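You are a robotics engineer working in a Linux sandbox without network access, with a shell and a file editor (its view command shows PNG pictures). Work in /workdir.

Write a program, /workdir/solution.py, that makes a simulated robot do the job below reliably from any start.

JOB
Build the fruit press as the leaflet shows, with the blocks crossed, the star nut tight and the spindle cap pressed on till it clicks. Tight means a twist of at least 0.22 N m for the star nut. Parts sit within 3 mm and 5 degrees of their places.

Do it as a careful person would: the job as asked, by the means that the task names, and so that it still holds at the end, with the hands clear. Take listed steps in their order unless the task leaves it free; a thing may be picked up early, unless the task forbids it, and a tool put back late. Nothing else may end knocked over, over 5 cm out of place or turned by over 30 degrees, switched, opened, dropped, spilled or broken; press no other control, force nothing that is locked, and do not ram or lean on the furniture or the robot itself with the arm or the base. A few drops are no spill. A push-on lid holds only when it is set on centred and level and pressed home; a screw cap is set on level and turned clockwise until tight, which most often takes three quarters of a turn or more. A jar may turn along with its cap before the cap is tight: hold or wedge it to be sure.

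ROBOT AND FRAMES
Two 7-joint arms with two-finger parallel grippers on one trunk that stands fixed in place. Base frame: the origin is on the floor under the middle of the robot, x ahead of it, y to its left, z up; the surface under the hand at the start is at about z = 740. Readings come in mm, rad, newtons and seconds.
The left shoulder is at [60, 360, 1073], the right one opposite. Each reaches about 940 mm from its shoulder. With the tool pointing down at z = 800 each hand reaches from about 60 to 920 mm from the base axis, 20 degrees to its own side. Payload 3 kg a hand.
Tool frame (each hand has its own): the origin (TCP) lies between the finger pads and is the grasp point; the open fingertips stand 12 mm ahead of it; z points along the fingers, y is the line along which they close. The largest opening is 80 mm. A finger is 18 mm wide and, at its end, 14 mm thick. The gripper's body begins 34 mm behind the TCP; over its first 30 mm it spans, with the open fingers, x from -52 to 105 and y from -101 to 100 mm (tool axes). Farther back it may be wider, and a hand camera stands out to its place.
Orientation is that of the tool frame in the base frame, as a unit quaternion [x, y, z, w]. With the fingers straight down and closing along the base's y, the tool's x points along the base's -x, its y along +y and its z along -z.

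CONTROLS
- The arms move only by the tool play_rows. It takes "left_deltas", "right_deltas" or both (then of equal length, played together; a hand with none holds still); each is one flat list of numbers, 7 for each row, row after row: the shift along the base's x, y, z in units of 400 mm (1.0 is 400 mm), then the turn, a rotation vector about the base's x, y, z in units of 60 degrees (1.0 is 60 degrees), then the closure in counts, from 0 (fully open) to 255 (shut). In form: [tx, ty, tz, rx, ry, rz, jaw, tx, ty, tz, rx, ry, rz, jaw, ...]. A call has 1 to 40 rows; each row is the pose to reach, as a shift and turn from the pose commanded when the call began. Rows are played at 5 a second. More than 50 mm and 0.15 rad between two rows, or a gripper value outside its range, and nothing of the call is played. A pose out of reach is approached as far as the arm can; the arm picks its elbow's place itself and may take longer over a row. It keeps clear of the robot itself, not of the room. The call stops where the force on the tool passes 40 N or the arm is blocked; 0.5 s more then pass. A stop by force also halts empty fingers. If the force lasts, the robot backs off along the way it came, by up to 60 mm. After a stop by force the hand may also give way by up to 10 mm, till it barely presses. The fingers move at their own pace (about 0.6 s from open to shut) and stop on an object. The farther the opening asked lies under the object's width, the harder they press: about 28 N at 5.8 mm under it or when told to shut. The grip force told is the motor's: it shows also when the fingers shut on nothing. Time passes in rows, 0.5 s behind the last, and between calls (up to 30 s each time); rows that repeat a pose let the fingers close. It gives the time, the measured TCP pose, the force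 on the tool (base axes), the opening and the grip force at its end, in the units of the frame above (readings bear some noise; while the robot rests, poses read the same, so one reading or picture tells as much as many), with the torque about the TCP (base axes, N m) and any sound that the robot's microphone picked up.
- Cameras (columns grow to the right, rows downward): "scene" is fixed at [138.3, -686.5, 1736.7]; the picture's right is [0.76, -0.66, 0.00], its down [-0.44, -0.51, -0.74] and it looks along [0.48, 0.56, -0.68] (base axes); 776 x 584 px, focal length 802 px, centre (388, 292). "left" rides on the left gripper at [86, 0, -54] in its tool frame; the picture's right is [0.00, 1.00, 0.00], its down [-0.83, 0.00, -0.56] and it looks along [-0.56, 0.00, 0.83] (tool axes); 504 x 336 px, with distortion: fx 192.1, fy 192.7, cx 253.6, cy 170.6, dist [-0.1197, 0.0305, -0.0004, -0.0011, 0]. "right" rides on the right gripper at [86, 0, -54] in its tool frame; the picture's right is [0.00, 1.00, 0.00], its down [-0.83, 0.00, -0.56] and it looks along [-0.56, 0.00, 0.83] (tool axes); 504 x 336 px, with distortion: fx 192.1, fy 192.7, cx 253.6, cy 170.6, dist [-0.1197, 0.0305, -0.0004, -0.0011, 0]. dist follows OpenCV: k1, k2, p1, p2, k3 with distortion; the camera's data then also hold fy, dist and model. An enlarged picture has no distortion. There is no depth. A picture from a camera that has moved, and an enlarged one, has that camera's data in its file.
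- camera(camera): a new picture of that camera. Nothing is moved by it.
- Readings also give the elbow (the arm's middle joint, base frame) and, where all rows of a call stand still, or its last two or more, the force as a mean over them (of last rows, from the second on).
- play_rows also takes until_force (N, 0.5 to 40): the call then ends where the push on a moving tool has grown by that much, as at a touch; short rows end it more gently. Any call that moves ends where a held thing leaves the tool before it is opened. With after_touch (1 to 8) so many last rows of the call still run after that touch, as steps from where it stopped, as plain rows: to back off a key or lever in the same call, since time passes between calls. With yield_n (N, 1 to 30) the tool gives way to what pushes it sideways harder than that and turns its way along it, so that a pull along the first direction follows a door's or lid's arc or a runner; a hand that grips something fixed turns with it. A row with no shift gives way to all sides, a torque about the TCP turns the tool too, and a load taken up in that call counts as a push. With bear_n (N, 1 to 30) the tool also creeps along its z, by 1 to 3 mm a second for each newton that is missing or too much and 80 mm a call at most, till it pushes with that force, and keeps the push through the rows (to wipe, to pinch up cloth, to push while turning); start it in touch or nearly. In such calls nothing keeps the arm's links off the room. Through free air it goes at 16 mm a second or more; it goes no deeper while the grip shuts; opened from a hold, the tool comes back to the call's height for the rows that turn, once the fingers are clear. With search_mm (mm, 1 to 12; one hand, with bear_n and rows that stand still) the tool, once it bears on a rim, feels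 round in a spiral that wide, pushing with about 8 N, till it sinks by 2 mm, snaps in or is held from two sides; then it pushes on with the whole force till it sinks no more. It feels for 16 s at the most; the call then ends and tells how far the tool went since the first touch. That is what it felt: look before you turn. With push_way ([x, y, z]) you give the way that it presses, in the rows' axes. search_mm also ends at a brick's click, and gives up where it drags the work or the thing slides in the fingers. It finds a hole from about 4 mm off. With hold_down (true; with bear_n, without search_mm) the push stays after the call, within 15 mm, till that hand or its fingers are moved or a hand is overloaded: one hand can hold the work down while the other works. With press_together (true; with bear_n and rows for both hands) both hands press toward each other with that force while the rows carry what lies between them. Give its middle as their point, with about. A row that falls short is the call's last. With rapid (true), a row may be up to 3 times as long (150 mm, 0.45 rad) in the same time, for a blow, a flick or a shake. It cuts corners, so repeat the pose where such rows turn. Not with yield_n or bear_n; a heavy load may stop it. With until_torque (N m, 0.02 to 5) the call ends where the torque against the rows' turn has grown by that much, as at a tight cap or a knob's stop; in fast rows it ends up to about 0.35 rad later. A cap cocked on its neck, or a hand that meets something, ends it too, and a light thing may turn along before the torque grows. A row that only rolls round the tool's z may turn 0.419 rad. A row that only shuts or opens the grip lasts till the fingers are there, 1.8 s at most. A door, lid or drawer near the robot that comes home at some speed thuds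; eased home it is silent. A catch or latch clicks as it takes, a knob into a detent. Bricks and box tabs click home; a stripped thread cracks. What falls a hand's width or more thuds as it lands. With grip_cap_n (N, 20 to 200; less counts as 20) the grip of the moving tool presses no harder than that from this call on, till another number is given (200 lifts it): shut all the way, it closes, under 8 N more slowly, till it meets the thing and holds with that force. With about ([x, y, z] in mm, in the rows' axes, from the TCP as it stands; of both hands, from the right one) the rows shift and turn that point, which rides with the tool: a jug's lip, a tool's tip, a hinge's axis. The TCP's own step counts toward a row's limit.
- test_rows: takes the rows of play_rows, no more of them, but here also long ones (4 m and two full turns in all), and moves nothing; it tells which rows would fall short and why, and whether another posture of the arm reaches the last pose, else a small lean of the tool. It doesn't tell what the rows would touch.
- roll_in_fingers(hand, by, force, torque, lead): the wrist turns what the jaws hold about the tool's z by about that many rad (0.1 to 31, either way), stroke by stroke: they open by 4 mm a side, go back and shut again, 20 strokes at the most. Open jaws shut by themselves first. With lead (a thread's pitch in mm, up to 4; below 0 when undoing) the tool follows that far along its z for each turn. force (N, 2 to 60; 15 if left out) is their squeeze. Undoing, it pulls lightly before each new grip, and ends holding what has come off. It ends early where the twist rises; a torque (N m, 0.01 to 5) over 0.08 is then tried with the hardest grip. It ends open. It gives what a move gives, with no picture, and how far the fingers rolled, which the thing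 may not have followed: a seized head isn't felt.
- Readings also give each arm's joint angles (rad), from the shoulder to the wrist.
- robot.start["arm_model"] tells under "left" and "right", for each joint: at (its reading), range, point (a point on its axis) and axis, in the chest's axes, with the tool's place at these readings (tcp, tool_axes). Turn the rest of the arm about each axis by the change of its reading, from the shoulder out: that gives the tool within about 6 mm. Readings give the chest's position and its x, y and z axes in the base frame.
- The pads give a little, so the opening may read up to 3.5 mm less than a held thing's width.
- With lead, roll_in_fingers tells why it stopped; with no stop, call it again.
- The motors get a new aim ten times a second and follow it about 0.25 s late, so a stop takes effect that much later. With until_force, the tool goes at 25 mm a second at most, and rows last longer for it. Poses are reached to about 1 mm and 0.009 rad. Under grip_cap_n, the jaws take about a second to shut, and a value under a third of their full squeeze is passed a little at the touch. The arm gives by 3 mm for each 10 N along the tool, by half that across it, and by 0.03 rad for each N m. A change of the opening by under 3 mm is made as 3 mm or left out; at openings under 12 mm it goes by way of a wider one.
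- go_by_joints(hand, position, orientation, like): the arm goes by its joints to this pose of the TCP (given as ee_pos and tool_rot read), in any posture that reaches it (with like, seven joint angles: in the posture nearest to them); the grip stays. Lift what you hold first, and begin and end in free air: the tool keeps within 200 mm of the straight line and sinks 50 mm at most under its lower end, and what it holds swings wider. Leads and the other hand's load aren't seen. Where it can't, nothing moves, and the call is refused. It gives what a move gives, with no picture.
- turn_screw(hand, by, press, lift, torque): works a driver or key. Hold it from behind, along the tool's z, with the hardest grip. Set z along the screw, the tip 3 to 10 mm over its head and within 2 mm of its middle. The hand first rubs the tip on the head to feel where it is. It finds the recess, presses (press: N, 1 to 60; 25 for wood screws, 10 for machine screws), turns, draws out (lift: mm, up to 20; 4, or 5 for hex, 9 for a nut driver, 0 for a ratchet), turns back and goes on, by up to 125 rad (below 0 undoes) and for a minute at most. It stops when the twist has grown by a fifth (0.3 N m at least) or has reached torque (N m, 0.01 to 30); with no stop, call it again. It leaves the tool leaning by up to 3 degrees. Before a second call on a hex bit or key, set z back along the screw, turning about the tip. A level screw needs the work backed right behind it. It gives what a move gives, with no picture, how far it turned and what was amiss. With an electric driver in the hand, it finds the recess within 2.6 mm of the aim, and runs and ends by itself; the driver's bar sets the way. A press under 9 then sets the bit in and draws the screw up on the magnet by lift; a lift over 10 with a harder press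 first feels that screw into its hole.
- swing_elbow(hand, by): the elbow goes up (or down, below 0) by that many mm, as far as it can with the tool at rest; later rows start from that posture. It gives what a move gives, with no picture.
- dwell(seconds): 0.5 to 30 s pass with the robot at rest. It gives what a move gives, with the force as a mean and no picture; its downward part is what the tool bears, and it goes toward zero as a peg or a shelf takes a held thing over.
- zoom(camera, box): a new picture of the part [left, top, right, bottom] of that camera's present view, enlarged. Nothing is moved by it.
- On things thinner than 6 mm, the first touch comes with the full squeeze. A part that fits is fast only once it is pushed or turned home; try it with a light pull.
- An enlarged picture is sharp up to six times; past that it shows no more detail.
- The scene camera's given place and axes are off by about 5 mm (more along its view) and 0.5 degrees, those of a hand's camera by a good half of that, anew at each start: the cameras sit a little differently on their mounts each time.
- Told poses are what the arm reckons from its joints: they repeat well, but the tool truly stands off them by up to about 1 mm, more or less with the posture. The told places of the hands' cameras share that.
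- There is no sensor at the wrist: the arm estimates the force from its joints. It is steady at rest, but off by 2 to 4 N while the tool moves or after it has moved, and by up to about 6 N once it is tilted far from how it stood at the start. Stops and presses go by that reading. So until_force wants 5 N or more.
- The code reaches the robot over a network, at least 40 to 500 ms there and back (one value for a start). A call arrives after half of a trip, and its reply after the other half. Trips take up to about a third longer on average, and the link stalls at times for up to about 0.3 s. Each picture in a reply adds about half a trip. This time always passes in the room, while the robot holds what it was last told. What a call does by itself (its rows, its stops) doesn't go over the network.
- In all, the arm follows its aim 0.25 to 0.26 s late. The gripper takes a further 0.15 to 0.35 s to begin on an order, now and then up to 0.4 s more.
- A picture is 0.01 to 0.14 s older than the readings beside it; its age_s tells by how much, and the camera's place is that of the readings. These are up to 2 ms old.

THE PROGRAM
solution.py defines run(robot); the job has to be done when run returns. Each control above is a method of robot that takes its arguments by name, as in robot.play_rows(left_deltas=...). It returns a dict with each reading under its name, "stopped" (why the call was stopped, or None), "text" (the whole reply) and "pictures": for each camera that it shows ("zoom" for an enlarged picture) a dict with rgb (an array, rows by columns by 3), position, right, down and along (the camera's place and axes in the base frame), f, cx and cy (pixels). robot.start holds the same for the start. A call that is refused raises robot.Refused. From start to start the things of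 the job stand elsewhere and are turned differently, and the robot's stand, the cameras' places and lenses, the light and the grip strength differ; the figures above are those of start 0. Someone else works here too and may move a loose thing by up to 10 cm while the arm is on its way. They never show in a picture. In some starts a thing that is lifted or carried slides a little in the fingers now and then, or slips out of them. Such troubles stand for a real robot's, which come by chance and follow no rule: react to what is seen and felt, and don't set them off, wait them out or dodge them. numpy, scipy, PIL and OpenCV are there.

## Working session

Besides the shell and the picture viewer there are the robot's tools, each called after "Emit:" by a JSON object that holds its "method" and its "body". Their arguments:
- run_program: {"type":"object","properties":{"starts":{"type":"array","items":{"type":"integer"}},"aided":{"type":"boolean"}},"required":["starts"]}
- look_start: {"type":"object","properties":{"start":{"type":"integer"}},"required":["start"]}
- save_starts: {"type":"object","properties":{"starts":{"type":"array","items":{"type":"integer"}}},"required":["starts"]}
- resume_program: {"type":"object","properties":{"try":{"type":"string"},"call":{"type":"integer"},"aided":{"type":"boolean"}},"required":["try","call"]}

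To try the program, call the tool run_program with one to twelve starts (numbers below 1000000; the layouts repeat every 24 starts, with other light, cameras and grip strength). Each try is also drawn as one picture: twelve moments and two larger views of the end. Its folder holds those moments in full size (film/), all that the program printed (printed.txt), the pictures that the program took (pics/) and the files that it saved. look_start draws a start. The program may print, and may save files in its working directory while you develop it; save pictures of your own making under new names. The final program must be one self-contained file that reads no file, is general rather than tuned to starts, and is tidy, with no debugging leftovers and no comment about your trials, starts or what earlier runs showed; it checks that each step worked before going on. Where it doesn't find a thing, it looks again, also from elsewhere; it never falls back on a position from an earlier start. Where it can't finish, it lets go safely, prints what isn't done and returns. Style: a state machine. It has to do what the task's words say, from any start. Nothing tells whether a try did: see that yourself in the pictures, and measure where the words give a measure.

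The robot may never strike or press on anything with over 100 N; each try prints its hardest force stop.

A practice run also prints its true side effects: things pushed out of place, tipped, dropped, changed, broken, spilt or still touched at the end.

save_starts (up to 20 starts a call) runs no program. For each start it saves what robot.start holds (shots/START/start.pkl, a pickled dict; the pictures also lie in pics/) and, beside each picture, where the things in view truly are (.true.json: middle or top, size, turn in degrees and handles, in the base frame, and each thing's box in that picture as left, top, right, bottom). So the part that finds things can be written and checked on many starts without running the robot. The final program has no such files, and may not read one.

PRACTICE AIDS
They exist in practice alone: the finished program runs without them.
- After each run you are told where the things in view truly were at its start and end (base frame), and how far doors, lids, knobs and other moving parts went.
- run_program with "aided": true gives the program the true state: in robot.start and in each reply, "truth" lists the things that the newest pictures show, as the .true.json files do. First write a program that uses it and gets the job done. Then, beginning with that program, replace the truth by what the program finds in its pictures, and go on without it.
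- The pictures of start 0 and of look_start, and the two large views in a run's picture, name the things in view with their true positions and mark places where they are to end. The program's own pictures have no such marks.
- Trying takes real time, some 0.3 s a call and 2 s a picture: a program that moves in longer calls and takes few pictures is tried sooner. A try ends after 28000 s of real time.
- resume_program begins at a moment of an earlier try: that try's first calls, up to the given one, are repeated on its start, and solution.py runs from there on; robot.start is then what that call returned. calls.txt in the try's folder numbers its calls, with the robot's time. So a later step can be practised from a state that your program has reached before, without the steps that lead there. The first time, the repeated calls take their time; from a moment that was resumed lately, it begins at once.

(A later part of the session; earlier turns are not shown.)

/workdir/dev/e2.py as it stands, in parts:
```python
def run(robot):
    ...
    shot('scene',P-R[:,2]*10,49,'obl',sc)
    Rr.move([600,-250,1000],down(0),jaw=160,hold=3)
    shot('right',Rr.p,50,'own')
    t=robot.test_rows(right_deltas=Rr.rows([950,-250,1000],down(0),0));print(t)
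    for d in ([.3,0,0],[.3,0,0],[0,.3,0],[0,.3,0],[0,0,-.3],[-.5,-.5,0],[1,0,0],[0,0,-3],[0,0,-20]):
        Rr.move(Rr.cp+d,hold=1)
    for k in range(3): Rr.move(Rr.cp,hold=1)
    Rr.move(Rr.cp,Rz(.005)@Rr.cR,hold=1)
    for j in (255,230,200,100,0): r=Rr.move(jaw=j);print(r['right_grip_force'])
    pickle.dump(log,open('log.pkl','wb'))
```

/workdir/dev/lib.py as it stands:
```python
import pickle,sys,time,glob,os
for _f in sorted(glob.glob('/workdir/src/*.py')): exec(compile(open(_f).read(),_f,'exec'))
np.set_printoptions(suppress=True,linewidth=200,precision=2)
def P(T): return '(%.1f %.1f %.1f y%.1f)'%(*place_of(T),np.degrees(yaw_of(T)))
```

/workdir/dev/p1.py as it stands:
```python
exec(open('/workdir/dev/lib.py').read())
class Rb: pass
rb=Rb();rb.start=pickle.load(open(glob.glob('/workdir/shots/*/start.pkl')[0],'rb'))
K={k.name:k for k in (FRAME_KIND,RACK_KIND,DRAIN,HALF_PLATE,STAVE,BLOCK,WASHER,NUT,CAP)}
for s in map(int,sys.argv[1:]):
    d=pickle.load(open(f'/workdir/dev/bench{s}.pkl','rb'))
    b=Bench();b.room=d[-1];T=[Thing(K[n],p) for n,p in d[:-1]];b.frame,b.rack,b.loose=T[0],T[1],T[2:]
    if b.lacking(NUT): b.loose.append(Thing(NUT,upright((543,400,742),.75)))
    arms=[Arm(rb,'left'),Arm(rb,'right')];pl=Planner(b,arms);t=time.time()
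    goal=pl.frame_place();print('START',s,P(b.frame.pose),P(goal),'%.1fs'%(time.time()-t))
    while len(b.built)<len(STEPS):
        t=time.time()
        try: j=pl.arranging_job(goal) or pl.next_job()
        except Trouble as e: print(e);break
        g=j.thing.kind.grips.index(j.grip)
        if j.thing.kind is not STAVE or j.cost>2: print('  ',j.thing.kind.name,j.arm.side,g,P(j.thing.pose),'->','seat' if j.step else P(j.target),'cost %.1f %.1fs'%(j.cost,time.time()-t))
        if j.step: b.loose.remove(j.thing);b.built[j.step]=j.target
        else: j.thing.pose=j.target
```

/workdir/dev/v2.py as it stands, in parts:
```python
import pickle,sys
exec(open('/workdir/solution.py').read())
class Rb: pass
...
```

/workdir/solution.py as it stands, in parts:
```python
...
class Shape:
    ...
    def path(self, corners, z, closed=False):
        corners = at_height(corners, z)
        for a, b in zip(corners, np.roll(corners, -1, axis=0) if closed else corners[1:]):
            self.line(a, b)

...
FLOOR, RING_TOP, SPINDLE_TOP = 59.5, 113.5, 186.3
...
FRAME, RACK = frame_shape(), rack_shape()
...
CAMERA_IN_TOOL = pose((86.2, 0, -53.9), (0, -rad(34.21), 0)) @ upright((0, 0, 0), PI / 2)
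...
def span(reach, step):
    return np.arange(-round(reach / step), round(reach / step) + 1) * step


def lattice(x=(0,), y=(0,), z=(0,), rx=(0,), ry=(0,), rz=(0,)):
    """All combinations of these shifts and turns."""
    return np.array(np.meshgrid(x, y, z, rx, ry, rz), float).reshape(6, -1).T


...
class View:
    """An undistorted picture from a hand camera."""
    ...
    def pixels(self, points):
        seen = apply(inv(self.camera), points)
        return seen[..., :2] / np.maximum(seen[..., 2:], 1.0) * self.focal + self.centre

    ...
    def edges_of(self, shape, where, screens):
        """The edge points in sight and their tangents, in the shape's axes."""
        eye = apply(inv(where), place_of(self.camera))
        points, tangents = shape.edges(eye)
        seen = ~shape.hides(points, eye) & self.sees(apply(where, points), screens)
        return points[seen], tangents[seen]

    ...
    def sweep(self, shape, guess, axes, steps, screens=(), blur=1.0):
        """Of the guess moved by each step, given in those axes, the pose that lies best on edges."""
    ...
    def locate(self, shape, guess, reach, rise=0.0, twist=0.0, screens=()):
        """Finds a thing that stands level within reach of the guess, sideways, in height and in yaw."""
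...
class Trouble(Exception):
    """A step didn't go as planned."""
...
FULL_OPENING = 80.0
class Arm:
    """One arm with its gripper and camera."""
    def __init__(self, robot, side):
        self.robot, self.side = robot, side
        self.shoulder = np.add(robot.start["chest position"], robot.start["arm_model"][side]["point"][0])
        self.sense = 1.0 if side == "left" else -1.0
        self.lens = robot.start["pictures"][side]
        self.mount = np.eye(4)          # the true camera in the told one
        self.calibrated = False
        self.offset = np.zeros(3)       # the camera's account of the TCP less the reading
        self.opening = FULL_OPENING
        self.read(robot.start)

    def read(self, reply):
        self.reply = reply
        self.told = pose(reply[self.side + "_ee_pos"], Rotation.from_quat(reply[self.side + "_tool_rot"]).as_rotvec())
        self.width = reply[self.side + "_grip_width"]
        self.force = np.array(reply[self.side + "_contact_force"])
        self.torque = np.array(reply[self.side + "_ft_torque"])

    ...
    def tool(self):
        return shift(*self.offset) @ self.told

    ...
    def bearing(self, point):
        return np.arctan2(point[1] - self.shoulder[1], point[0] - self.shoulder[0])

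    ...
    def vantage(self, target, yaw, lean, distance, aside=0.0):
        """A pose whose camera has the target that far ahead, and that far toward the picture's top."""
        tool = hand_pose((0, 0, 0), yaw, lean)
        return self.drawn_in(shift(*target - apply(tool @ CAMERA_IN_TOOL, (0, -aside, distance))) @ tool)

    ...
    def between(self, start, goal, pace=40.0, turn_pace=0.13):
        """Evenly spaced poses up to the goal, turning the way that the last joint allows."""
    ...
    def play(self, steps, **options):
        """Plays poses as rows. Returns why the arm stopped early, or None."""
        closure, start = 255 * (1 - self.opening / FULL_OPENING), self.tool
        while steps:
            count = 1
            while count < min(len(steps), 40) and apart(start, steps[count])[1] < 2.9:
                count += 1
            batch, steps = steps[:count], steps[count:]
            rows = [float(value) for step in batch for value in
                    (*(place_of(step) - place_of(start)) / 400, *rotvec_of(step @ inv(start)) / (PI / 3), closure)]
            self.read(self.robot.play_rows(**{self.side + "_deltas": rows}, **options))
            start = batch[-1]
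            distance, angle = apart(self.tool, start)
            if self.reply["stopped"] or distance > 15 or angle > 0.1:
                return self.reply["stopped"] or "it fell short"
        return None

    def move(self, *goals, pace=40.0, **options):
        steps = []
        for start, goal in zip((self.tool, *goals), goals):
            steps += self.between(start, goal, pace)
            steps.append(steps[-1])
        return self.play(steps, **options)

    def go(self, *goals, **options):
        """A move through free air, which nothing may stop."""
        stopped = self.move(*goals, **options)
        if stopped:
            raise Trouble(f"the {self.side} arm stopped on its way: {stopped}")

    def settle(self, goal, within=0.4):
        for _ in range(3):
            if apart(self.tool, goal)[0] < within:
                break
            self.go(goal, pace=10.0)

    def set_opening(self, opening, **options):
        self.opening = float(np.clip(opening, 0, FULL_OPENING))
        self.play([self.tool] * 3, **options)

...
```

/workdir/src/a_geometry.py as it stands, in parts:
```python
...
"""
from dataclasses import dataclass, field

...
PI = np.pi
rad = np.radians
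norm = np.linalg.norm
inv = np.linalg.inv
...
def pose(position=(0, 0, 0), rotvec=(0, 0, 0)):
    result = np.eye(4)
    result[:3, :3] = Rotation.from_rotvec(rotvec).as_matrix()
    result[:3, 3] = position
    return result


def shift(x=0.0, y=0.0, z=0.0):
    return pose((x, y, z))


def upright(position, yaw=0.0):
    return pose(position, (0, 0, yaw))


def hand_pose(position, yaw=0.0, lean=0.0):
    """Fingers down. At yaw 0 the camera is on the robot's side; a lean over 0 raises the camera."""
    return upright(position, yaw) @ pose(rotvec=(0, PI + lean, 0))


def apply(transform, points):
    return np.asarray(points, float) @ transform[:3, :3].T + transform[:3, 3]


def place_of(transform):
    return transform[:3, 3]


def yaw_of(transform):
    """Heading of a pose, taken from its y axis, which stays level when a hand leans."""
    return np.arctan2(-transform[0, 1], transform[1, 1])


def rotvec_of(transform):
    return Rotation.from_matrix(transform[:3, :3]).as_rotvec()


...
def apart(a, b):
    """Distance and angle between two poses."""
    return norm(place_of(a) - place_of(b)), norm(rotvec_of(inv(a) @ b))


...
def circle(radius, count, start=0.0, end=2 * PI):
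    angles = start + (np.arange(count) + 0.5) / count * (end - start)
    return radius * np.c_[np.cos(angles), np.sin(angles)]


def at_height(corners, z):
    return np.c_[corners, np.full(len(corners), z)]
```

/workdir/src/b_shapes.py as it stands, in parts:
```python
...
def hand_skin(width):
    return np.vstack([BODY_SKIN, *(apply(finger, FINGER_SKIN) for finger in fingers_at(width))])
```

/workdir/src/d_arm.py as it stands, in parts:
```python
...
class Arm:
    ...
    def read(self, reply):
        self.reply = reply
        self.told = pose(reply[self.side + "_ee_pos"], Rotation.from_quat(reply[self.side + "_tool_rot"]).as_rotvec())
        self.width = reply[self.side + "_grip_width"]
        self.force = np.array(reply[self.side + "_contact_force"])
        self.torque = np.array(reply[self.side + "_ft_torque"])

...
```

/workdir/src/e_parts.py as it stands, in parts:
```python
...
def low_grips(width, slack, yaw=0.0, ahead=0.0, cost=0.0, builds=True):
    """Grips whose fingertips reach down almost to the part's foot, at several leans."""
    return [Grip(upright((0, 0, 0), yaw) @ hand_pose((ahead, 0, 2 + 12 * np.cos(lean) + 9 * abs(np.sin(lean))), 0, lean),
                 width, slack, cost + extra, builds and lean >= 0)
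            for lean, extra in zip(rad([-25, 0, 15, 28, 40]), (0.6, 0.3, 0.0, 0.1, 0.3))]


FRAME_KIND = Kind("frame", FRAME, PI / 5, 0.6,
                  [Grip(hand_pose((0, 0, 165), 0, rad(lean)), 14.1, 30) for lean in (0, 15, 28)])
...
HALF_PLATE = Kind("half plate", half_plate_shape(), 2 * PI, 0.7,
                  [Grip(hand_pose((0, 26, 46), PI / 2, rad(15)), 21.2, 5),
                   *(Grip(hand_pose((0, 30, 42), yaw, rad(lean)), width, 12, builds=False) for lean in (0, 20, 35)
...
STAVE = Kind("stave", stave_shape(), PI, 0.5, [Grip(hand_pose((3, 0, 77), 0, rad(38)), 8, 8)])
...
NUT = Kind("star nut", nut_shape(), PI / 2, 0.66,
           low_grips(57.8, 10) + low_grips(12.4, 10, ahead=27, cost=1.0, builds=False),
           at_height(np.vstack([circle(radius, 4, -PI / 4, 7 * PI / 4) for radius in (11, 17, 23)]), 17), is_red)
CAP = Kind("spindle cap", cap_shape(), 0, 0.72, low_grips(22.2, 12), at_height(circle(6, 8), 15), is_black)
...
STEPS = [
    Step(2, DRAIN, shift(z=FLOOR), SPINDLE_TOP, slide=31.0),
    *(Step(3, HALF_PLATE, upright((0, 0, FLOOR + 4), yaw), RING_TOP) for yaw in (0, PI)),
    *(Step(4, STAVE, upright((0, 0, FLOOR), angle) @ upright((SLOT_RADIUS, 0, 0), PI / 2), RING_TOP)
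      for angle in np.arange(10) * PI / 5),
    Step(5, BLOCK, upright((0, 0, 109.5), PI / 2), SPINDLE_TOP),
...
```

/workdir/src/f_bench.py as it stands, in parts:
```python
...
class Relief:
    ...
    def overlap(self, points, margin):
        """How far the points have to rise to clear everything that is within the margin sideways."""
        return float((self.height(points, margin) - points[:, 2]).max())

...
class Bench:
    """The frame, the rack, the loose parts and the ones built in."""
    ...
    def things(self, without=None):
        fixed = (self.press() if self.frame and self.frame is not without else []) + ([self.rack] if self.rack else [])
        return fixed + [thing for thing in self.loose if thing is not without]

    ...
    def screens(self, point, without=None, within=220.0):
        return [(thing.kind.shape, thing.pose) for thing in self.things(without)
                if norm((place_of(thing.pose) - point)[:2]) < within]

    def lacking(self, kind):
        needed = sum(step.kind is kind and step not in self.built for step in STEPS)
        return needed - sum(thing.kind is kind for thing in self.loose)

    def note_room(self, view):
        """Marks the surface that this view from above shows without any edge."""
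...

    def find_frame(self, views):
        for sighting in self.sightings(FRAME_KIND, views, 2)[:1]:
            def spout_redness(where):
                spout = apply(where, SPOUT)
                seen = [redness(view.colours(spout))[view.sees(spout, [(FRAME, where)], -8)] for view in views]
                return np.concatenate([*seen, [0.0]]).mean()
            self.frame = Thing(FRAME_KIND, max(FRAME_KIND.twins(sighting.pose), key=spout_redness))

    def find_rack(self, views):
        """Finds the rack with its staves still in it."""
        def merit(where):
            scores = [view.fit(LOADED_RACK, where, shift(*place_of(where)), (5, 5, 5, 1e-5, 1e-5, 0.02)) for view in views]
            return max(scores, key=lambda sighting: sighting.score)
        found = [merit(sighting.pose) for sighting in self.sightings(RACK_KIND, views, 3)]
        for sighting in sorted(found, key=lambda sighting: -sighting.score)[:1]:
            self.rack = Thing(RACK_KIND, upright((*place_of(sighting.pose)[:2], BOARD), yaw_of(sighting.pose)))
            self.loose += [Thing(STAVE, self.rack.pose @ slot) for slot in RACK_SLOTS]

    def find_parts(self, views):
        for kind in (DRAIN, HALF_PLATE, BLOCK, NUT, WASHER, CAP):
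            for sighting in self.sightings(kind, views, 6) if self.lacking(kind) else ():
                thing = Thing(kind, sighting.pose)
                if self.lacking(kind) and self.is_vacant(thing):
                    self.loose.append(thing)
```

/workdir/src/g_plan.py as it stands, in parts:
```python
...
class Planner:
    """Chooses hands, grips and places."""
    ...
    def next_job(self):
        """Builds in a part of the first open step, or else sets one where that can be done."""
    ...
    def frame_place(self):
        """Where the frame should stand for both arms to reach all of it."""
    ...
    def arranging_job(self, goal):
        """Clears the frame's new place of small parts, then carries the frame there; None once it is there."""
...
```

```bash
cd /workdir; cat > dev/t.py <<'EOF'
exec(open('/workdir/dev/lib.py').read())
N=circle(1,10,-PI/10,2*PI-PI/10)
for y in (24,26,28):
  for z in (46,48,50):
    for lean in (15,20,25):
        pts=apply(shift(z=63.5)@hand_pose((0,y,z),PI/2,rad(lean)),hand_skin(21.2+5))
        lo=pts[pts[:,2]<114.5];ap=(lo[:,:2]@N.T).max(1);ring=(49.83-ap[ap<70]).min()
        sp=norm(pts[pts[:,2]<187.5][:,:2],axis=1).min()-7.05
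        g=np.array(np.meshgrid(np.arange(-9,9.1,.5),[0],np.arange(-5.6,12,.5))).reshape(3,-1).T
        q=apply(hand_pose((0,y,z),PI/2,rad(lean)),g);a=((q[:,1]>16.1)&(q[:,1]<43.6)&(q[:,2]<46)).mean()
        print(y,z,lean,'ring %.1f spindle %.1f pad %.2f'%(ring,sp,a))
EOF
python dev/t.py
```

```text
24 46 15 ring 2.4 spindle 9.3 pad 0.59
24 46 20 ring 2.3 spindle 10.2 pad 0.58
24 46 25 ring 0.4 spindle 9.7 pad 0.57
24 48 15 ring 2.4 spindle 9.3 pad 0.48
24 48 20 ring 2.3 spindle 10.2 pad 0.47
24 48 25 ring 2.2 spindle 9.7 pad 0.46
24 50 15 ring 3.9 spindle 9.3 pad 0.38
24 50 20 ring 4.0 spindle 10.2 pad 0.37
24 50 25 ring 4.1 spindle 9.7 pad 0.36
26 46 15 ring 1.2 spindle 11.3 pad 0.65
26 46 20 ring 1.1 spindle 11.5 pad 0.63
26 46 25 ring -0.8 spindle 11.1 pad 0.62
26 48 15 ring 1.2 spindle 11.3 pad 0.53
26 48 20 ring 1.1 spindle 11.5 pad 0.52
26 48 25 ring 1.0 spindle 11.1 pad 0.51
26 50 15 ring 2.8 spindle 11.3 pad 0.42
26 50 20 ring 2.8 spindle 11.5 pad 0.41
26 50 25 ring 2.9 spindle 11.1 pad 0.39
28 46 15 ring 0.1 spindle 13.3 pad 0.67
28 46 20 ring -0.1 spindle 13.0 pad 0.67
28 46 25 ring -2.0 spindle 12.5 pad 0.67
28 48 15 ring 0.1 spindle 13.3 pad 0.56
28 48 20 ring -0.1 spindle 13.0 pad 0.55
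28 48 25 ring -0.1 spindle 12.5 pad 0.54
28 50 15 ring 1.6 spindle 13.3 pad 0.45
28 50 20 ring 1.6 spindle 13.0 pad 0.44
28 50 25 ring 1.7 spindle 12.5 pad 0.42
```

```bash
cd /workdir; python - <<'EOF'
s=open('/workdir/src/e_parts.py').read()
s=s.replace("hand_pose((0, 26, 46), PI / 2, rad(15))","hand_pose((0, 23.5, 47), PI / 2, rad(15))")
s=s.replace("low_grips(57.8, 10) + low_grips(12.4, 10, ahead=27, cost=1.0, builds=False),",
"""low_grips(57.8, 10) + low_grips(45.9, 10, PI / 4, ahead=19, cost=0.5, builds=False)[2:]
           + low_grips(12.4, 10, ahead=27, cost=1.0, builds=False),""")
open('/workdir/src/e_parts.py','w').write(s)
EOF
cat > src/h_builder.py <<'EOF'
# ---------------------------------------------------------------------------------------------
# The state machine

class State(Enum):
    SURVEY = auto()
    CHOOSE = auto()
    CALIBRATE = auto()
    PICK = auto()
    SET_DOWN = auto()
    INSERT = auto()
    TIGHTEN = auto()
    PRESS = auto()
    VERIFY = auto()
    RECOVER = auto()
    INSPECT = auto()
    LEAVE = auto()
    DONE = auto()


LOOKOUTS = [[("left", 660, 400), ("left", 660, 130), ("right", 660, -130), ("right", 660, -380)],
            [("left", 790, 400), ("left", 790, 130)],
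            [("left", 570, 400), ("left", 570, 130)],
            [("right", 790, -130), ("right", 790, -380), ("right", 570, -130), ("right", 570, -380)]]
CALIBRATION_POSES = [(-170, 34), (-185, 8), (-115, 18), (-55, 0), (0, -18), (55, 0)]    # turn and lean, degrees
FRAME_OUTLINE = np.vstack([at_height(circle(68, 12), RING_TOP), (0, 0, SPINDLE_TOP)])


class Builder:
    def __init__(self, robot):
        self.robot = robot
        self.arms = {side: Arm(robot, side) for side in ("left", "right")}
        self.bench = Bench()
        self.planner = Planner(self.bench, list(self.arms.values()))
        self.frame_goal = None
        self.arranged = False
        self.job = None
        self.held = None            # pose of the job's thing in the tool, while the jaws hold it
        self.state = State.SURVEY

    def run(self):
        while self.state is not State.DONE:
            try:
                self.state = getattr(self, self.state.name.lower())()
            except (Trouble, self.robot.Refused) as trouble:
                print(f"{self.state.name.lower()}: {trouble}")
                self.state = State.RECOVER

    # Moving about

    def travel(self, arm, goal):
        """Up, across and down to the goal, clear of all that is known."""
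        load = self.job.thing if self.held is not None and arm is self.job.arm else None
        relief, start = self.bench.relief(without=load), arm.tool
        skin = hand_skin(arm.opening) if load is None else np.vstack([hand_skin(arm.width), apply(self.held, load.kind.skin)])
        level = 0.0
        for step in (start, *arm.between(start, goal, pace=15.0)):
            points = apply(step, skin)
            level = max(level, step[2, 3] + max(relief.overlap(points, 12), TABLE + 30 - points[:, 2].min()) + 15)
        rise, fall = (shift(z=level - end[2, 3]) @ end if end[2, 3] < level else None for end in (start, goal))
        arm.go(*(corner for corner in (rise, fall, goal) if corner is not None))

    def take_turn(self, arm):
        """Gets the other arm out of the way."""
        for other in self.arms.values():
            if other is not arm and apart(other.tool, other.rest)[0] > 30:
                self.travel(other, other.rest)

    # Looking

    def sight(self, view, thing, reach, screens=()):
        """Brings the pose of a standing thing up to date."""
        kind = thing.kind
        others = self.bench.screens(place_of(thing.pose), without=thing)
        if thing is self.bench.frame:
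            others += [(part.kind.shape, part.pose) for part in self.bench.press()[1:]]
        if self.held is not None:
            others = [screen for screen in others if screen[1] is not self.job.thing.pose]
        twist = min(0.2, reach / 50) if kind.period else 0.0
        sighting = view.locate(kind.shape, thing.pose, reach, reach, twist, [*others, *screens])
        if sighting.score < 0.75 * kind.least:
            raise Trouble(f"the {kind.name} is not where it was")
        thing.pose = sighting.pose

    def look_at(self, arm, thing, reach):
        outline = FRAME_OUTLINE if thing.kind is FRAME_KIND else thing.kind.shape.bounds
        points = apply(thing.pose, outline)
        view = arm.look(np.vstack([points + reach + 3, points - reach - 3]))
        self.sight(view, thing, reach)
        return view

    def sight_held(self, view):
        """Brings the pose of the thing in the jaws up to date."""
        shape, guess = self.job.thing.kind.shape, view.tool @ self.held
        spread = (1.5, 0.7, 1.5, 0.01, 0.03, 0.01)
        sighting = view.fit(shape, guess, view.tool, spread, reaches=(5, 3, 2))
        if sighting.score < 0.75:
            guess = view.sweep(shape, guess, view.tool, lattice(x=span(7, 0.7), z=span(7, 0.7), ry=span(0.24, 0.03)), blur=1.5)
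            sighting = max(sighting, view.fit(shape, guess, view.tool, spread), key=lambda found: found.score)
        if sighting.score < 0.35:
            raise Trouble(f"the {self.job.thing.kind.name} doesn't show in the jaws")
        self.held = inv(view.tool) @ sighting.pose

    def align(self, lift, reach):
        """Looks at the frame and the held part together; gives the tool pose that has the part so far over its seat."""
        job, frame = self.job, self.bench.frame
        shape, where = job.thing.kind.shape, job.arm.tool @ self.held
        view = job.arm.look(np.vstack([apply(frame.pose, FRAME_OUTLINE), apply(where, shape.bounds)]))
        self.sight_held(view)
        self.sight(view, frame, reach, [(shape, view.tool @ self.held)])
        return shift(z=lift) @ frame.pose @ job.target @ inv(self.held)

    # States

    def survey(self):
        bench, views = self.bench, []
        for lookouts in LOOKOUTS:
            for side, x, y in lookouts:
                arm = self.arms[side]
                self.take_turn(arm)
                arm.opening = FULL_OPENING
                self.travel(arm, arm.vantage(np.array([x, y, TABLE]), PI, rad(34), 400))
                views.append(arm.look(apply(arm.tool @ CAMERA_IN_TOOL, [(-300, -270, 400), (300, 170, 400)])))
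                bench.note_room(views[-1])
            if bench.frame is None:
                bench.find_frame(views)
            if bench.rack is None:
                bench.find_rack(views)
            if bench.frame and bench.rack:
                bench.find_parts(views)
                views = []
                if not any(bench.lacking(step.kind) for step in STEPS):
                    return State.CHOOSE
        raise Trouble("not all parts are in sight")

    def choose(self):
        if len(self.bench.built) == len(STEPS):
            return State.INSPECT
        self.job = None
        if not self.arranged:
            if self.frame_goal is None:
                self.frame_goal = self.planner.frame_place()
            self.job = self.planner.arranging_job(self.frame_goal)
            self.arranged = self.job is None
        self.job = self.job or self.planner.next_job()
        self.take_turn(self.job.arm)
        return State.PICK if self.job.arm.calibrated else State.CALIBRATE

    def calibrate(self):
        """Finds how the camera sits on its mount, from pictures of the frame taken all round."""
        arm, frame, views = self.job.arm, self.bench.frame, []
        for turn, lean in CALIBRATION_POSES:
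            middle = apply(frame.pose, (0, 0, RING_TOP))
            self.travel(arm, arm.vantage(middle, arm.bearing(middle) + arm.sense * rad(turn), rad(lean), 215, aside=35))
            views.append((self.look_at(arm, frame, 18), frame.pose))
        marks = np.vstack([at_height(circle(60, 4), RING_TOP), (0, 0, SPINDLE_TOP)])
        for _ in range(2):
            fits = [view.fit(FRAME, where, shift(*apply(where, (0, 0, RING_TOP))), (5, 5, 5, 0.03, 0.03, 0.03)).pose
                    for view, where in views]
            seen = [apply(inv(view.camera) @ where, marks) for (view, _), where in zip(views, fits)]

            def misses(amounts):
                mount, where = pose(amounts[:3], amounts[3:6]), frame.pose @ upright(amounts[6:9], amounts[9])
                return np.ravel([apply(view.told @ mount, points) - apply(where, marks) for (view, _), points in zip(views, seen)])

            amounts = least_squares(misses, np.zeros(10), loss="soft_l1", x_scale=[1, 1, 1, 0.01, 0.01, 0.01, 1, 1, 1, 0.01]).x
            error = np.sqrt(np.mean(misses(amounts) ** 2))
            if error > 1.5:
                raise Trouble("the pictures of the frame don't agree")
            arm.mount, frame.pose = pose(amounts[:3], amounts[3:6]), frame.pose @ upright(amounts[6:9], amounts[9])
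            views = [(View(view.picture, arm.mount, view.width), frame.pose) for view, _ in views]
        arm.calibrated = True
        return State.CHOOSE

    def pick(self):
        job = self.job
        arm, thing, grip = job.arm, job.thing, job.grip
        arm.opening = min(grip.width + grip.slack, FULL_OPENING)
        self.travel(arm, shift(z=HOVER) @ thing.pose @ job.grasp)
        self.look_at(arm, thing, 15)
        clear = thing.kind.skin[:, 2].max() + 5 - apply(job.grasp, hand_skin(arm.opening))[:, 2].min()
        arm.go(shift(z=min(clear, HOVER)) @ thing.pose @ job.grasp, pace=20.0)
        self.look_at(arm, thing, 4)
        goal = thing.pose @ job.grasp
        arm.settle(shift(z=arm.tool[2, 3] - goal[2, 3]) @ goal, within=0.8)
        if arm.move(goal, pace=4.0, until_force=8) and apart(arm.tool, goal)[0] > 2.5:
            raise Trouble(f"the fingers met something over the {thing.kind.name}")
        self.look_at(arm, thing, 3)
        arm.settle(thing.pose @ job.grasp, within=0.6)
        arm.set_opening(0)
        if not grip.width - 4.5 < arm.width < grip.width + 2:
            raise Trouble(f"the jaws missed the {thing.kind.name}")
        self.held = inv(arm.tool) @ thing.pose
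        self.held[1, 3] = inv(job.grasp)[1, 3]
        arm.go(shift(z=26) @ arm.tool, pace=8.0)
        return State.INSERT if job.step else State.SET_DOWN

    def set_down(self):
        job = self.job
        arm, thing = job.arm, job.thing
        self.travel(arm, shift(z=22) @ job.target @ inv(self.held))
        if thing.kind is not FRAME_KIND:
            self.sight_held(arm.look(apply(arm.tool @ self.held, thing.kind.shape.bounds)))
            arm.go(shift(z=14) @ job.target @ inv(self.held), pace=10.0)
        if not arm.move(shift(z=-16) @ job.target @ inv(self.held), pace=2.0, until_force=20 if thing.kind is FRAME_KIND else 6):
            raise Trouble(f"nothing bears the {thing.kind.name} there")
        landed = arm.tool @ self.held
        thing.pose = upright(place_of(landed), yaw_of(landed))
        self.let_go()
        arm.go(shift(z=45) @ arm.tool, pace=15.0)
        self.look_at(arm, thing, 6)
        return State.CHOOSE

    def let_go(self):
        self.job.arm.set_opening(self.job.grip.width + self.job.grip.slack)
        self.held = None

    def insert(self):
        job = self.job
        arm, step = job.arm, job.step
        entry = step.entry - step.seat[2, 3]
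        self.travel(arm, shift(z=entry + 22) @ self.bench.frame.pose @ job.target @ inv(self.held))
        goal = self.align(entry + 3, 8)
        for _ in range(5):
            arm.go(goal, pace=10.0)
            goal = self.align(entry + 3, 2)
            if norm(place_of(goal @ self.held - arm.tool @ self.held)[:2]) < 0.25:
                break
        if step.kind is NUT:
            return State.TIGHTEN
        if step.kind is CAP:
            return State.PRESS
        seat = shift(z=-entry - 3) @ goal
        if not arm.move(shift(z=-8) @ goal, pace=1.0, until_force=7):
            arm.move(shift(z=step.slide or -2.5) @ seat, pace=4.0, until_force=9)
        if arm.tool[2, 3] - seat[2, 3] > step.slide + 2.5:
            raise Trouble(f"the {step.kind.name} doesn't go in")
        self.let_go()
        return State.VERIFY

    def verify(self):
        job, bench = self.job, self.bench
        arm, step = job.arm, job.step
        arm.go(shift(z=45) @ arm.tool, pace=15.0)
        bench.loose.remove(job.thing)
        bench.built[step] = job.target
        view = self.look_at(arm, bench.frame, 3)
        others = [(part.kind.shape, part.pose) for part in bench.press()[:-1]]
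        view.locate(step.kind.shape, bench.frame.pose @ job.target, 3, 6, 0.1 if step.kind.period else 0, others)
        return State.CHOOSE

    def tighten(self):
        return State.DONE

    def press(self):
        return State.DONE

    def recover(self):
        return State.DONE

    def inspect(self):
        return State.DONE


def run(robot):
    Builder(robot).run()
EOF
sed -i 's/^from dataclasses import dataclass, field/from dataclasses import dataclass, field\nfrom enum import Enum, auto/' src/a_geometry.py
cat > dev/hooks.py <<'EOF'


# ======== development harness ========
import pickle, sys, types, os, io, time
np.set_printoptions(suppress=True, linewidth=200, precision=2)
def P(T): return '(%.1f %.1f %.1f|%.1f %.1f %.1f)' % (*place_of(T), *np.degrees(rotvec_of(T)))
_G = globals()
def _table():
    t = {}
    for n, v in _G.items():
        if isinstance(v, type) and v.__module__ == __name__ or isinstance(v, Shape): t['g:' + n] = v
        if isinstance(v, Kind):
            t['k:' + n] = v; t['s:' + n] = v.shape
            for i, g in enumerate(v.grips): t['p:%s:%d' % (n, i)] = g
    for i, s in enumerate(STEPS): t['t:%d' % i] = s
    for s in State: t['e:' + s.name] = s
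    return t
class Spy:
    def __init__(self, robot): self._r = robot; self.n = 0; self.start = robot.start; self.Refused = robot.Refused; self.t = 0
    def __getattr__(self, name):
        f = getattr(self._r, name)
        def call(**k):
            self.n += 1
            r = f(**k)
            if 't' in r: self.t = r['t']
            if name == 'play_rows':
                s = 'left' if 'left_deltas' in k else 'right'
                o = {a: b for a, b in k.items() if 'deltas' not in a}
                snd = r.get('sound') or r.get('sounds') or ''
                LOG('  #%d t%.0f %s rows %d %s -> %s F%s T%s w%.1f g%.0f %s %s' % (self.n, self.t, s[0], len(k[s + '_deltas']) // 7, o or '', r[s + '_ee_pos'], r[s + '_contact_force'], r[s + '_ft_torque'], r[s + '_grip_width'], r[s + '_grip_force'], r['stopped'] or '', snd))
                if set(r) - KEYS: KEYS.update(r); LOG('keys', [k for k in r if not k.startswith(('left', 'right'))], r['text'][-300:])
            elif name == 'zoom': r['pictures']['zoom']['n'] = self.n
            else: LOG('  #%d' % self.n, name, k, r['text'][:300])
            return r
        return call
KEYS = set()
_log = open('log.txt', 'w', buffering=1)
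def LOG(*a): _log.write(' '.join(map(str, a)) + '\n')
_print = print
def print(*a): _print(*a); LOG('!!', *a)
def dump(b, path):
    t = {id(v): k for k, v in _table().items()}; t[id(b.robot)] = 'robot'
    for a in b.arms.values(): t[id(a.lens)] = 'lens:' + a.side
    class Pk(pickle.Pickler):
        def persistent_id(self, o): return t.get(id(o))
    room = b.bench.room; b.bench.room = room.astype(np.float16)
    with open(path, 'wb') as f: Pk(f).dump(b)
    b.bench.room = room
def load(robot, path):
    t = _table(); t['robot'] = robot
    for s, l in pickle.load(open(os.path.dirname(path) + '/lens.pkl', 'rb')).items(): t['lens:' + s] = l
    class Up(pickle.Unpickler):
        def persistent_load(self, k): return t[k]
    b = Up(open(path, 'rb')).load(); b.bench.room = b.bench.room.astype(float)
    return b
def name_of(shape): return next((v.name for v in _G.values() if isinstance(v, Kind) and v.shape is shape), 'x').split()[0]
_fit = View.fit
QUIET = [False]
def fit(self, shape, start, axes, spread, screens=(), **k):
    r = _fit(self, shape, start, axes, spread, screens, **k)
    n = self.picture.get('n')
    if not QUIET[0] and n:
        LOG('    fit #%d %s %.2f %s' % (n, name_of(shape), r.score, P(r.pose)))
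        if not hasattr(self, 'ov'): self.ov = cv2.resize(np.ascontiguousarray(self.picture['rgb'][..., ::-1]), None, fx=2, fy=2, interpolation=cv2.INTER_CUBIC)
        for p in self.pixels(apply(r.pose, self.edges_of(shape, r.pose, screens)[0])):
            cv2.circle(self.ov, tuple(np.round((2 * p + .5) * 16).astype(int)), 14, (0, 255, 0) if shape is FRAME else (255, 0, 255), -1, cv2.LINE_AA, 4)
        cv2.imwrite('ov/%04d.jpg' % n, self.ov)
    return r
View.fit = fit
def quiet(cls, name):
    f = getattr(cls, name)
    def g(*a, **k):
        q = QUIET[0]; QUIET[0] = True
        try: return f(*a, **k)
        finally: QUIET[0] = q
    setattr(cls, name, g)
for _n in ('find_frame', 'find_rack', 'find_parts'): quiet(Bench, _n)
_look = Arm.look
def look(self, *a, **k):
    v = _look(self, *a, **k)
    pickle.dump((v.picture, self.mount, self.width), open('ov/%04d.pkl' % v.picture['n'], 'wb'))
    return v
Arm.look = look
def traced(name):
    f = getattr(Builder, name)
    def g(self):
        dump(self, 'st/%04d_%s.pkl' % (self.robot.n, name))
        j = self.job
        LOG('== %s #%d t%.0f cpu%.0f' % (name.upper(), self.robot.n, self.robot.t, time.process_time()), *((j.thing.kind.name, j.arm.side, 'grip', j.thing.kind.grips.index(j.grip), P(j.thing.pose), '->', P(j.target), 'cost %.1f' % j.cost) if j and name == 'pick' else ()))
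        if STOP(self): return State.DONE
        r = f(self)
        if name == 'calibrate': LOG('   mount', P(self.job.arm.mount), 'frame', P(self.bench.frame.pose))
        if name == 'survey': LOG('   found', [(x.kind.name, np.round(place_of(x.pose)).astype(int).tolist()) for x in self.bench.things() if x.kind is not STAVE])
        return r
    setattr(Builder, name, g)
RESUME = None
STOP = lambda b: False
#CONFIG
for _s in State:
    if hasattr(Builder, _s.name.lower()): traced(_s.name.lower())
def run(robot):
    spy = Spy(robot); os.makedirs('ov', exist_ok=True); os.makedirs('st', exist_ok=True)
    if RESUME:
        b = load(spy, RESUME); spy.n = int(os.path.basename(RESUME)[:4])
    else: b = Builder(spy)
    pickle.dump({s: a.lens for s, a in b.arms.items()}, open('st/lens.pkl', 'wb'))
    b.run()
    _print('built', len(b.bench.built), 'calls', spy.n, 't', spy.t)
EOF
cat > dev/mk.sh <<'EOF'
#!/bin/bash
# mk.sh [final | config-lines-file]
cd /workdir
if [ "$1" = final ]; then cat src/*.py > solution.py; else
python - "$@" <<'PY'
import sys,glob
s=''.join(open(f).read() for f in sorted(glob.glob('src/*.py')))
cfg='\n'.join(open(a).read() if a.endswith('.py') else ("RESUME=%r"%('/workdir/'+a) if a.endswith('.pkl') else a) for a in sys.argv[1:])
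open('solution.py','w').write(s+open('dev/hooks.py').read().replace('#CONFIG',cfg))
PY
fi
python -m py_compile solution.py
EOF
chmod +x dev/mk.sh; dev/mk.sh; export OMP_NUM_THREADS=1 OPENBLAS_NUM_THREADS=1; python dev/p1.py 9 | tail -4
```

```text
   block right 0 (706.9 -268.0 742.0 y89.8) -> seat cost 1.1 0.1s
   block right 0 (641.8 -268.0 742.0 y90.0) -> seat cost 0.3 0.1s
   washer left 3 (904.8 315.1 742.0 y-0.0) -> seat cost 0.7 0.1s
no hand can bring a star nut to its place
```

Emit:
{"method": "run_program", "body": {"starts": [0]}}

```text
start 0: the program ran to its end; ended at 377 s after 209 calls; force stops 0; side effects: press stave9 is still touched; picture: runs/013_start0/film.png
truly, at the start (base frame, mm): fruit press frame middle [744.0, 91.0, 833.0], turned -83.0 degrees; press stave middle [820.0, 490.0, 790.0], turned 0.0 degrees; press stave middle [820.0, 440.0, 790.0], turned 0.0 degrees; press stave middle [820.0, 390.0, 790.0], turned 0.0 degrees; press stave middle [820.0, 340.0, 790.0], turned 0.0 degrees; press stave middle [820.0, 290.0, 790.0], turned 0.0 degrees; press stave middle [745.0, 490.0, 790.0], turned 0.0 degrees; press stave middle [745.0, 440.0, 790.0], turned 0.0 degrees; press stave middle [745.0, 390.0, 790.0], turned 0.0 degrees; press stave middle [745.0, 340.0, 790.0], turned 0.0 degrees; press stave middle [745.0, 290.0, 790.0], turned 0.0 degrees; drain plate middle [800.0, -113.0, 753.0], turned -90.0 degrees; half plate middle [829.0, -240.0, 767.0], turned -90.0 degrees; press block middle [700.0, -113.0, 753.0], turned -90.0 degrees; half plate middle [749.0, -240.0, 767.0], turned -90.0 degrees; press block middle [635.0, -113.0, 753.0], turned -90.0 degrees
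truly, at the end (base frame, mm): fruit press frame middle [623.0, 55.0, 833.0], turned -97.0 degrees; press stave middle [820.0, 490.0, 790.0], turned 0.0 degrees; press stave middle [820.0, 440.0, 790.0], turned 0.0 degrees; press stave middle [820.0, 390.0, 790.0], turned 0.0 degrees; press stave middle [820.0, 340.0, 790.0], turned 0.0 degrees; press stave middle [657.0, 5.0, 840.0], turned 29.0 degrees; press stave middle [745.0, 490.0, 790.0], turned 0.0 degrees; press stave middle [745.0, 440.0, 790.0], turned 0.0 degrees; press stave middle [745.0, 390.0, 790.0], turned 0.0 degrees; press stave middle [578.0, 75.0, 893.0], turned 66.0 degrees; press stave middle [680.0, 31.0, 840.0], turned 66.0 degrees; drain plate middle [629.0, 54.0, 809.0], turned -81.0 degrees; half plate middle [652.0, 52.0, 827.0], turned -97.0 degrees; press block middle [700.0, -113.0, 753.0], turned -90.0 degrees; half plate middle [605.0, 57.0, 827.0], turned 83.0 degrees; press block middle [635.0, -113.0, 753.0], turned -90.0 degrees
insert: the stave doesn't go in
built 5 calls 209 t 376.5
```

```bash
cd /workdir; cut -c1-210 runs/013_start0/log.txt | grep -v "^  #.* rows [0-9]*  ->" | sed -n '1,200p' | awk 'NR<=22 || NR>44' | cut -c1-190 | head -120
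```

```text
== SURVEY #0 t0 cpu0
keys ['stopped', 'text', 't', 'chest position', 'chest axes', 'pictures'] ht_grip_force: 0.1
right_joint angles: [0.194, -0.546, -0.431, 2.592, -0.246, 1.068, -1.634]
right_elbow: [-32.1, -413.0, 1382.0]
right joints allow a turn about the tool's z of: [4.712, -2.618]
chest position: [0.1, 0.2, 1073.1]
chest axes: [[1.0, -0.0001, 0.0], [0.0001, 1.0, 0.0], [0.0, 0.0, 1.0]]
keys ['stopped', 'text', 't', 'chest position', 'chest axes', 'pictures'] 
right_grip_force: 0.0
right_joint angles: [0.194, -0.545, -0.429, 2.59, -0.246, 1.068, -1.63]
right_elbow: [-31.0, -413.2, 1381.9]
left joints allow a turn about the tool's z of: [1.047, -5.76]
chest position: [0.1, 0.2, 1073.1]
chest axes: [[1.0, 0.0, -0.0001], [0.0, 1.0, 0.0], [0.0001, 0.0, 1.0]]
   found [('frame', [750, 89, 742]), ('rack', [782, 389, 750]), ('drain plate', [800, -113, 742]), ('half plate', [807, -241, 742]), ('half plate', [725, -240, 742]), ('block', [700, -119, 7
== CHOOSE #11 t23 cpu14
== CALIBRATE #12 t39 cpu14
    fit #14 frame 0.97 (749.4 89.1 742.1|0.0 0.0 -82.7)
    fit #16 frame 0.93 (750.6 88.8 742.5|0.0 0.0 -82.7)
    fit #18 frame 0.97 (750.9 89.8 742.4|0.0 0.0 -82.7)
    fit #20 frame 0.94 (750.7 91.2 741.9|0.0 0.0 -82.7)
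    fit #22 frame 0.93 (749.2 91.3 741.6|0.0 0.0 -82.8)
right_joint angles: [0.082, -0.517, -0.328, 2.588, -0.176, 1.054, -1.689]
right_elbow: [-26.0, -394.1, 1386.1]
left joints allow a turn about the tool's z of: [2.443, -3.84]
chest position: [0.1, 0.2, 1073.1]
chest axes: [[1.0, 0.0, 0.0], [0.0, 1.0, 0.0], [0.0, 0.0, 1.0]]
== SET_DOWN #34 t84 cpu26
  #36 t92 l rows 20 {'until_force': 20} -> [628.3, 51.6, 907.2] F[0.8, -1.2, -14.4] T[-0.23, -0.12, -0.14] w13.5 g28 stopped in row 17 (left hand): the force on the tool changed by as much a
keys ['stopped', 'text', 't', 'chest position', 'chest axes', 'stopped in row 17 (left hand)', 'pictures'] : [2.443, -4.189]
chest position: [0.4, -0.2, 1073.0]
chest axes: [[1.0, 0.0001, -0.0005], [-0.0001, 1.0, 0.0001], [0.0005, -0.0001, 1.0]]
stopped in row 17 (left hand): the force on the tool changed by as much as was asked; the commanded pose now lies on the row's line, as far along as the tool got
    fit #39 frame 0.95 (628.3 51.5 740.2|0.0 -0.0 -96.6)
== CHOOSE #39 t97 cpu27
== CALIBRATE #40 t102 cpu27
    fit #42 frame 0.98 (629.4 54.9 738.4|0.0 -0.0 -96.3)
    fit #44 frame 0.95 (628.9 54.8 737.7|0.0 -0.0 -96.2)
    fit #46 frame 0.95 (628.7 53.6 737.8|-0.0 -0.0 -96.2)
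    fit #48 frame 0.86 (627.6 54.1 737.5|-0.0 -0.0 -96.2)
    fit #50 frame 0.89 (628.0 55.1 737.7|-0.0 -0.0 -96.2)
    fit #52 frame 0.91 (627.7 54.8 737.4|-0.0 -0.0 -96.2)
    fit #42 frame 0.98 (629.5 54.6 738.4|-0.1 -0.1 -96.3)
    fit #44 frame 0.95 (628.9 54.7 737.7|0.0 -0.0 -96.2)
    fit #46 frame 0.95 (628.5 53.4 737.8|-0.2 -0.0 -96.2)
    fit #48 frame 0.85 (627.4 53.8 737.6|-0.2 0.0 -96.2)
    fit #50 frame 0.90 (627.9 55.0 737.6|-0.1 -0.0 -96.2)
    fit #52 frame 0.90 (627.6 54.9 737.4|-0.0 0.1 -96.2)
    fit #42 frame 0.98 (627.7 54.5 740.1|-0.1 0.1 -96.5)
    fit #44 frame 0.95 (628.0 54.6 739.9|-0.0 0.1 -96.5)
    fit #46 frame 0.96 (627.8 54.4 739.8|-0.1 0.1 -96.5)
    fit #48 frame 0.85 (627.9 54.4 739.8|-0.1 0.0 -96.4)
    fit #50 frame 0.89 (627.9 54.6 739.9|-0.0 0.0 -96.5)
    fit #52 frame 0.90 (628.0 54.4 739.6|-0.0 0.0 -96.5)
   mount (0.3 1.4 -1.7|-0.0 -0.2 0.2) frame (628.0 54.5 739.9|-0.0 -0.0 -96.5)
== CHOOSE #52 t127 cpu37
== PICK #52 t127 cpu37 drain plate right grip 0 (800.3 -113.2 742.0|0.0 -0.0 0.0) -> (0.0 0.0 59.5|0.0 0.0 105.0) cost 0.8
    fit #54 drain 0.87 (798.6 -112.7 747.7|0.0 0.0 0.0)
    fit #56 drain 0.88 (798.4 -113.0 747.2|0.0 0.0 0.0)
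  #57 t140 r rows 6 {'until_force': 8} -> [797.5, -111.0, 767.7] F[-0.2, -1.5, -0.6] T[0.33, 0.05, 0.02] w34.6 g0  
    fit #58 drain 0.92 (798.6 -113.0 747.0|0.0 0.0 0.0)
== INSERT #63 t146 cpu37
    fit #65 drain 0.88 (628.2 54.7 948.7|-0.3 -0.1 8.8)
    fit #65 frame 0.95 (628.0 54.3 736.4|-0.0 -0.0 -97.2)
    fit #67 drain 0.85 (627.9 54.8 925.1|-0.1 0.1 7.9)
    fit #67 frame 0.97 (627.6 54.8 738.4|-0.0 -0.0 -96.5)
    fit #69 drain 0.85 (627.6 54.1 927.9|-0.1 0.1 8.4)
    fit #69 frame 0.97 (627.9 55.0 738.5|-0.0 -0.0 -96.4)
    fit #71 drain 0.85 (627.6 55.5 927.2|0.2 -0.2 8.4)
    fit #71 frame 0.96 (627.6 55.0 739.0|-0.0 -0.0 -96.6)
    fit #73 drain 0.85 (628.0 55.3 928.4|-0.1 0.2 8.9)
    fit #73 frame 0.97 (627.9 54.8 738.3|-0.0 -0.0 -96.5)
    fit #75 drain 0.86 (627.3 54.6 928.5|-0.1 0.2 8.4)
    fit #75 frame 0.96 (627.6 55.0 738.9|-0.0 -0.0 -96.4)
  #76 t160 r rows 10 {'until_force': 7} -> [628.2, 55.5, 939.7] F[-1.4, -0.5, -1.1] T[0.24, -0.07, -0.11] w24.4 g28  
  #77 t166 r rows 24 {'until_force': 9} -> [626.8, 55.9, 849.2] F[0.1, -1.2, -0.3] T[0.33, 0.08, -0.11] w24.4 g28  
== VERIFY #78 t167 cpu38
    fit #80 frame 0.92 (627.3 54.8 740.7|-0.0 -0.0 -96.5)
    fit #80 drain 0.94 (627.2 54.8 804.5|-0.0 0.0 8.5)
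== CHOOSE #80 t169 cpu39
== PICK #80 t169 cpu39 half plate right grip 0 (724.5 -240.2 742.0|0.0 -0.0 -89.1) -> (0.0 0.0 63.5|0.0 -0.0 180.0) cost 2.0
    fit #82 half 0.71 (723.6 -239.9 745.0|0.0 0.0 -88.8)
    fit #84 half 0.69 (723.4 -239.9 745.0|0.0 -0.0 -89.0)
  #85 t181 r rows 6 {'until_force': 8} -> [747.8, -239.4, 792.0] F[0.6, 0.0, -0.2] T[0.04, 0.08, -0.15] w26.5 g0  
    fit #86 half 0.62 (723.6 -239.9 744.7|0.0 -0.0 -89.1)
== INSERT #88 t185 cpu41
    fit #91 half 0.62 (627.0 54.5 873.9|-0.8 -2.2 83.6)
    fit #91 half 0.62 (626.5 54.6 873.0|0.8 -0.7 83.7)
    fit #91 frame 0.96 (628.1 54.3 740.5|-0.0 -0.0 -96.5)
    fit #93 half 0.57 (628.2 55.0 856.6|1.0 1.3 83.8)
    fit #93 half 0.60 (628.1 55.0 856.4|1.6 1.8 83.8)
    fit #93 frame 0.94 (628.1 54.4 740.7|-0.0 0.0 -96.5)
    fit #95 half 0.54 (627.1 54.8 856.5|0.5 0.5 83.4)
    fit #95 half 0.56 (626.8 54.9 856.1|1.8 1.5 83.5)
    fit #95 frame 0.96 (628.0 54.4 740.7|-0.0 0.0 -96.5)
    fit #97 half 0.53 (628.6 54.5 857.9|-0.8 -0.8 83.5)
    fit #97 half 0.51 (628.7 54.4 858.3|-1.6 -1.8 83.6)
    fit #97 frame 0.95 (627.8 54.4 740.5|-0.0 0.0 -96.5)
    fit #99 half 0.50 (628.1 54.2 856.8|-0.8 -0.2 83.7)
    fit #99 half 0.50 (628.1 54.3 856.7|-0.6 0.1 83.6)
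    fit #99 frame 0.95 (627.9 54.5 740.9|-0.0 0.0 -96.5)
    fit #101 half 0.54 (627.9 54.3 857.6|-0.4 -0.3 83.7)
    fit #101 half 0.52 (627.6 54.3 857.1|0.5 0.5 83.6)
    fit #101 frame 0.95 (627.9 54.4 740.8|-0.0 0.0 -96.5)
  #102 t205 r rows 10 {'until_force': 7} -> [606.5, 56.7, 901.0] F[-0.2, -0.1, -0.2] T[0.21, -0.08, -0.08] w21.1 g28  
  #103 t209 r rows 14 {'until_force': 9} -> [606.3, 56.9, 856.0] F[-1.0, -2.2, 6.1] T[0.33, -0.01, 0.01] w21.1 g28  
== VERIFY #104 t211 cpu44
    fit #106 frame 0.94 (628.1 54.5 740.8|-0.0 0.0 -96.5)
    fit #106 half 0.76 (628.6 54.9 808.8|0.0 0.0 83.5)
== CHOOSE #106 t212 cpu44
== PICK #106 t212 cpu44 half plate right grip 12 (806.7 -240.9 742.0|-0.0 -0.0 -89.6) -> (660.0 -240.0 742.0|0.0 0.0 -150.0) cost 0.5
    fit #108 half 0.73 (802.9 -240.3 744.4|-0.0 0.0 -90.0)
    fit #110 half 0.70 (802.9 -239.8 743.9|0.0 0.0 -90.4)
  #111 t222 r rows 7 {'until_force': 8} -> [834.1, -240.0, 786.2] F[-1.4, -0.3, 0.5] T[0.24, -0.02, -0.06] w33.1 g0  
    fit #112 half 0.79 (803.0 -239.9 744.2|0.0 0.0 -90.5)
== SET_DOWN #115 t227 cpu46
    fit #117 half 0.93 (659.7 -240.6 766.1|-0.9 0.7 -149.6)
  #119 t234 r rows 17 {'until_force': 6} -> [675.6, -265.3, 786.5] F[-0.1, -0.7, 0.6] T[0.34, 0.14, -0.05] w21.6 g28 stopped in row 8 (right hand): the force on the tool changed by as much a
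keys ['stopped', 'text', 't', 'chest position', 'chest axes', 'stopped in row 8 (right hand)', 'pictures'] about the tool's z of: [4.363, -2.618]
chest position: [-0.1, 0.1, 1073.2]
```

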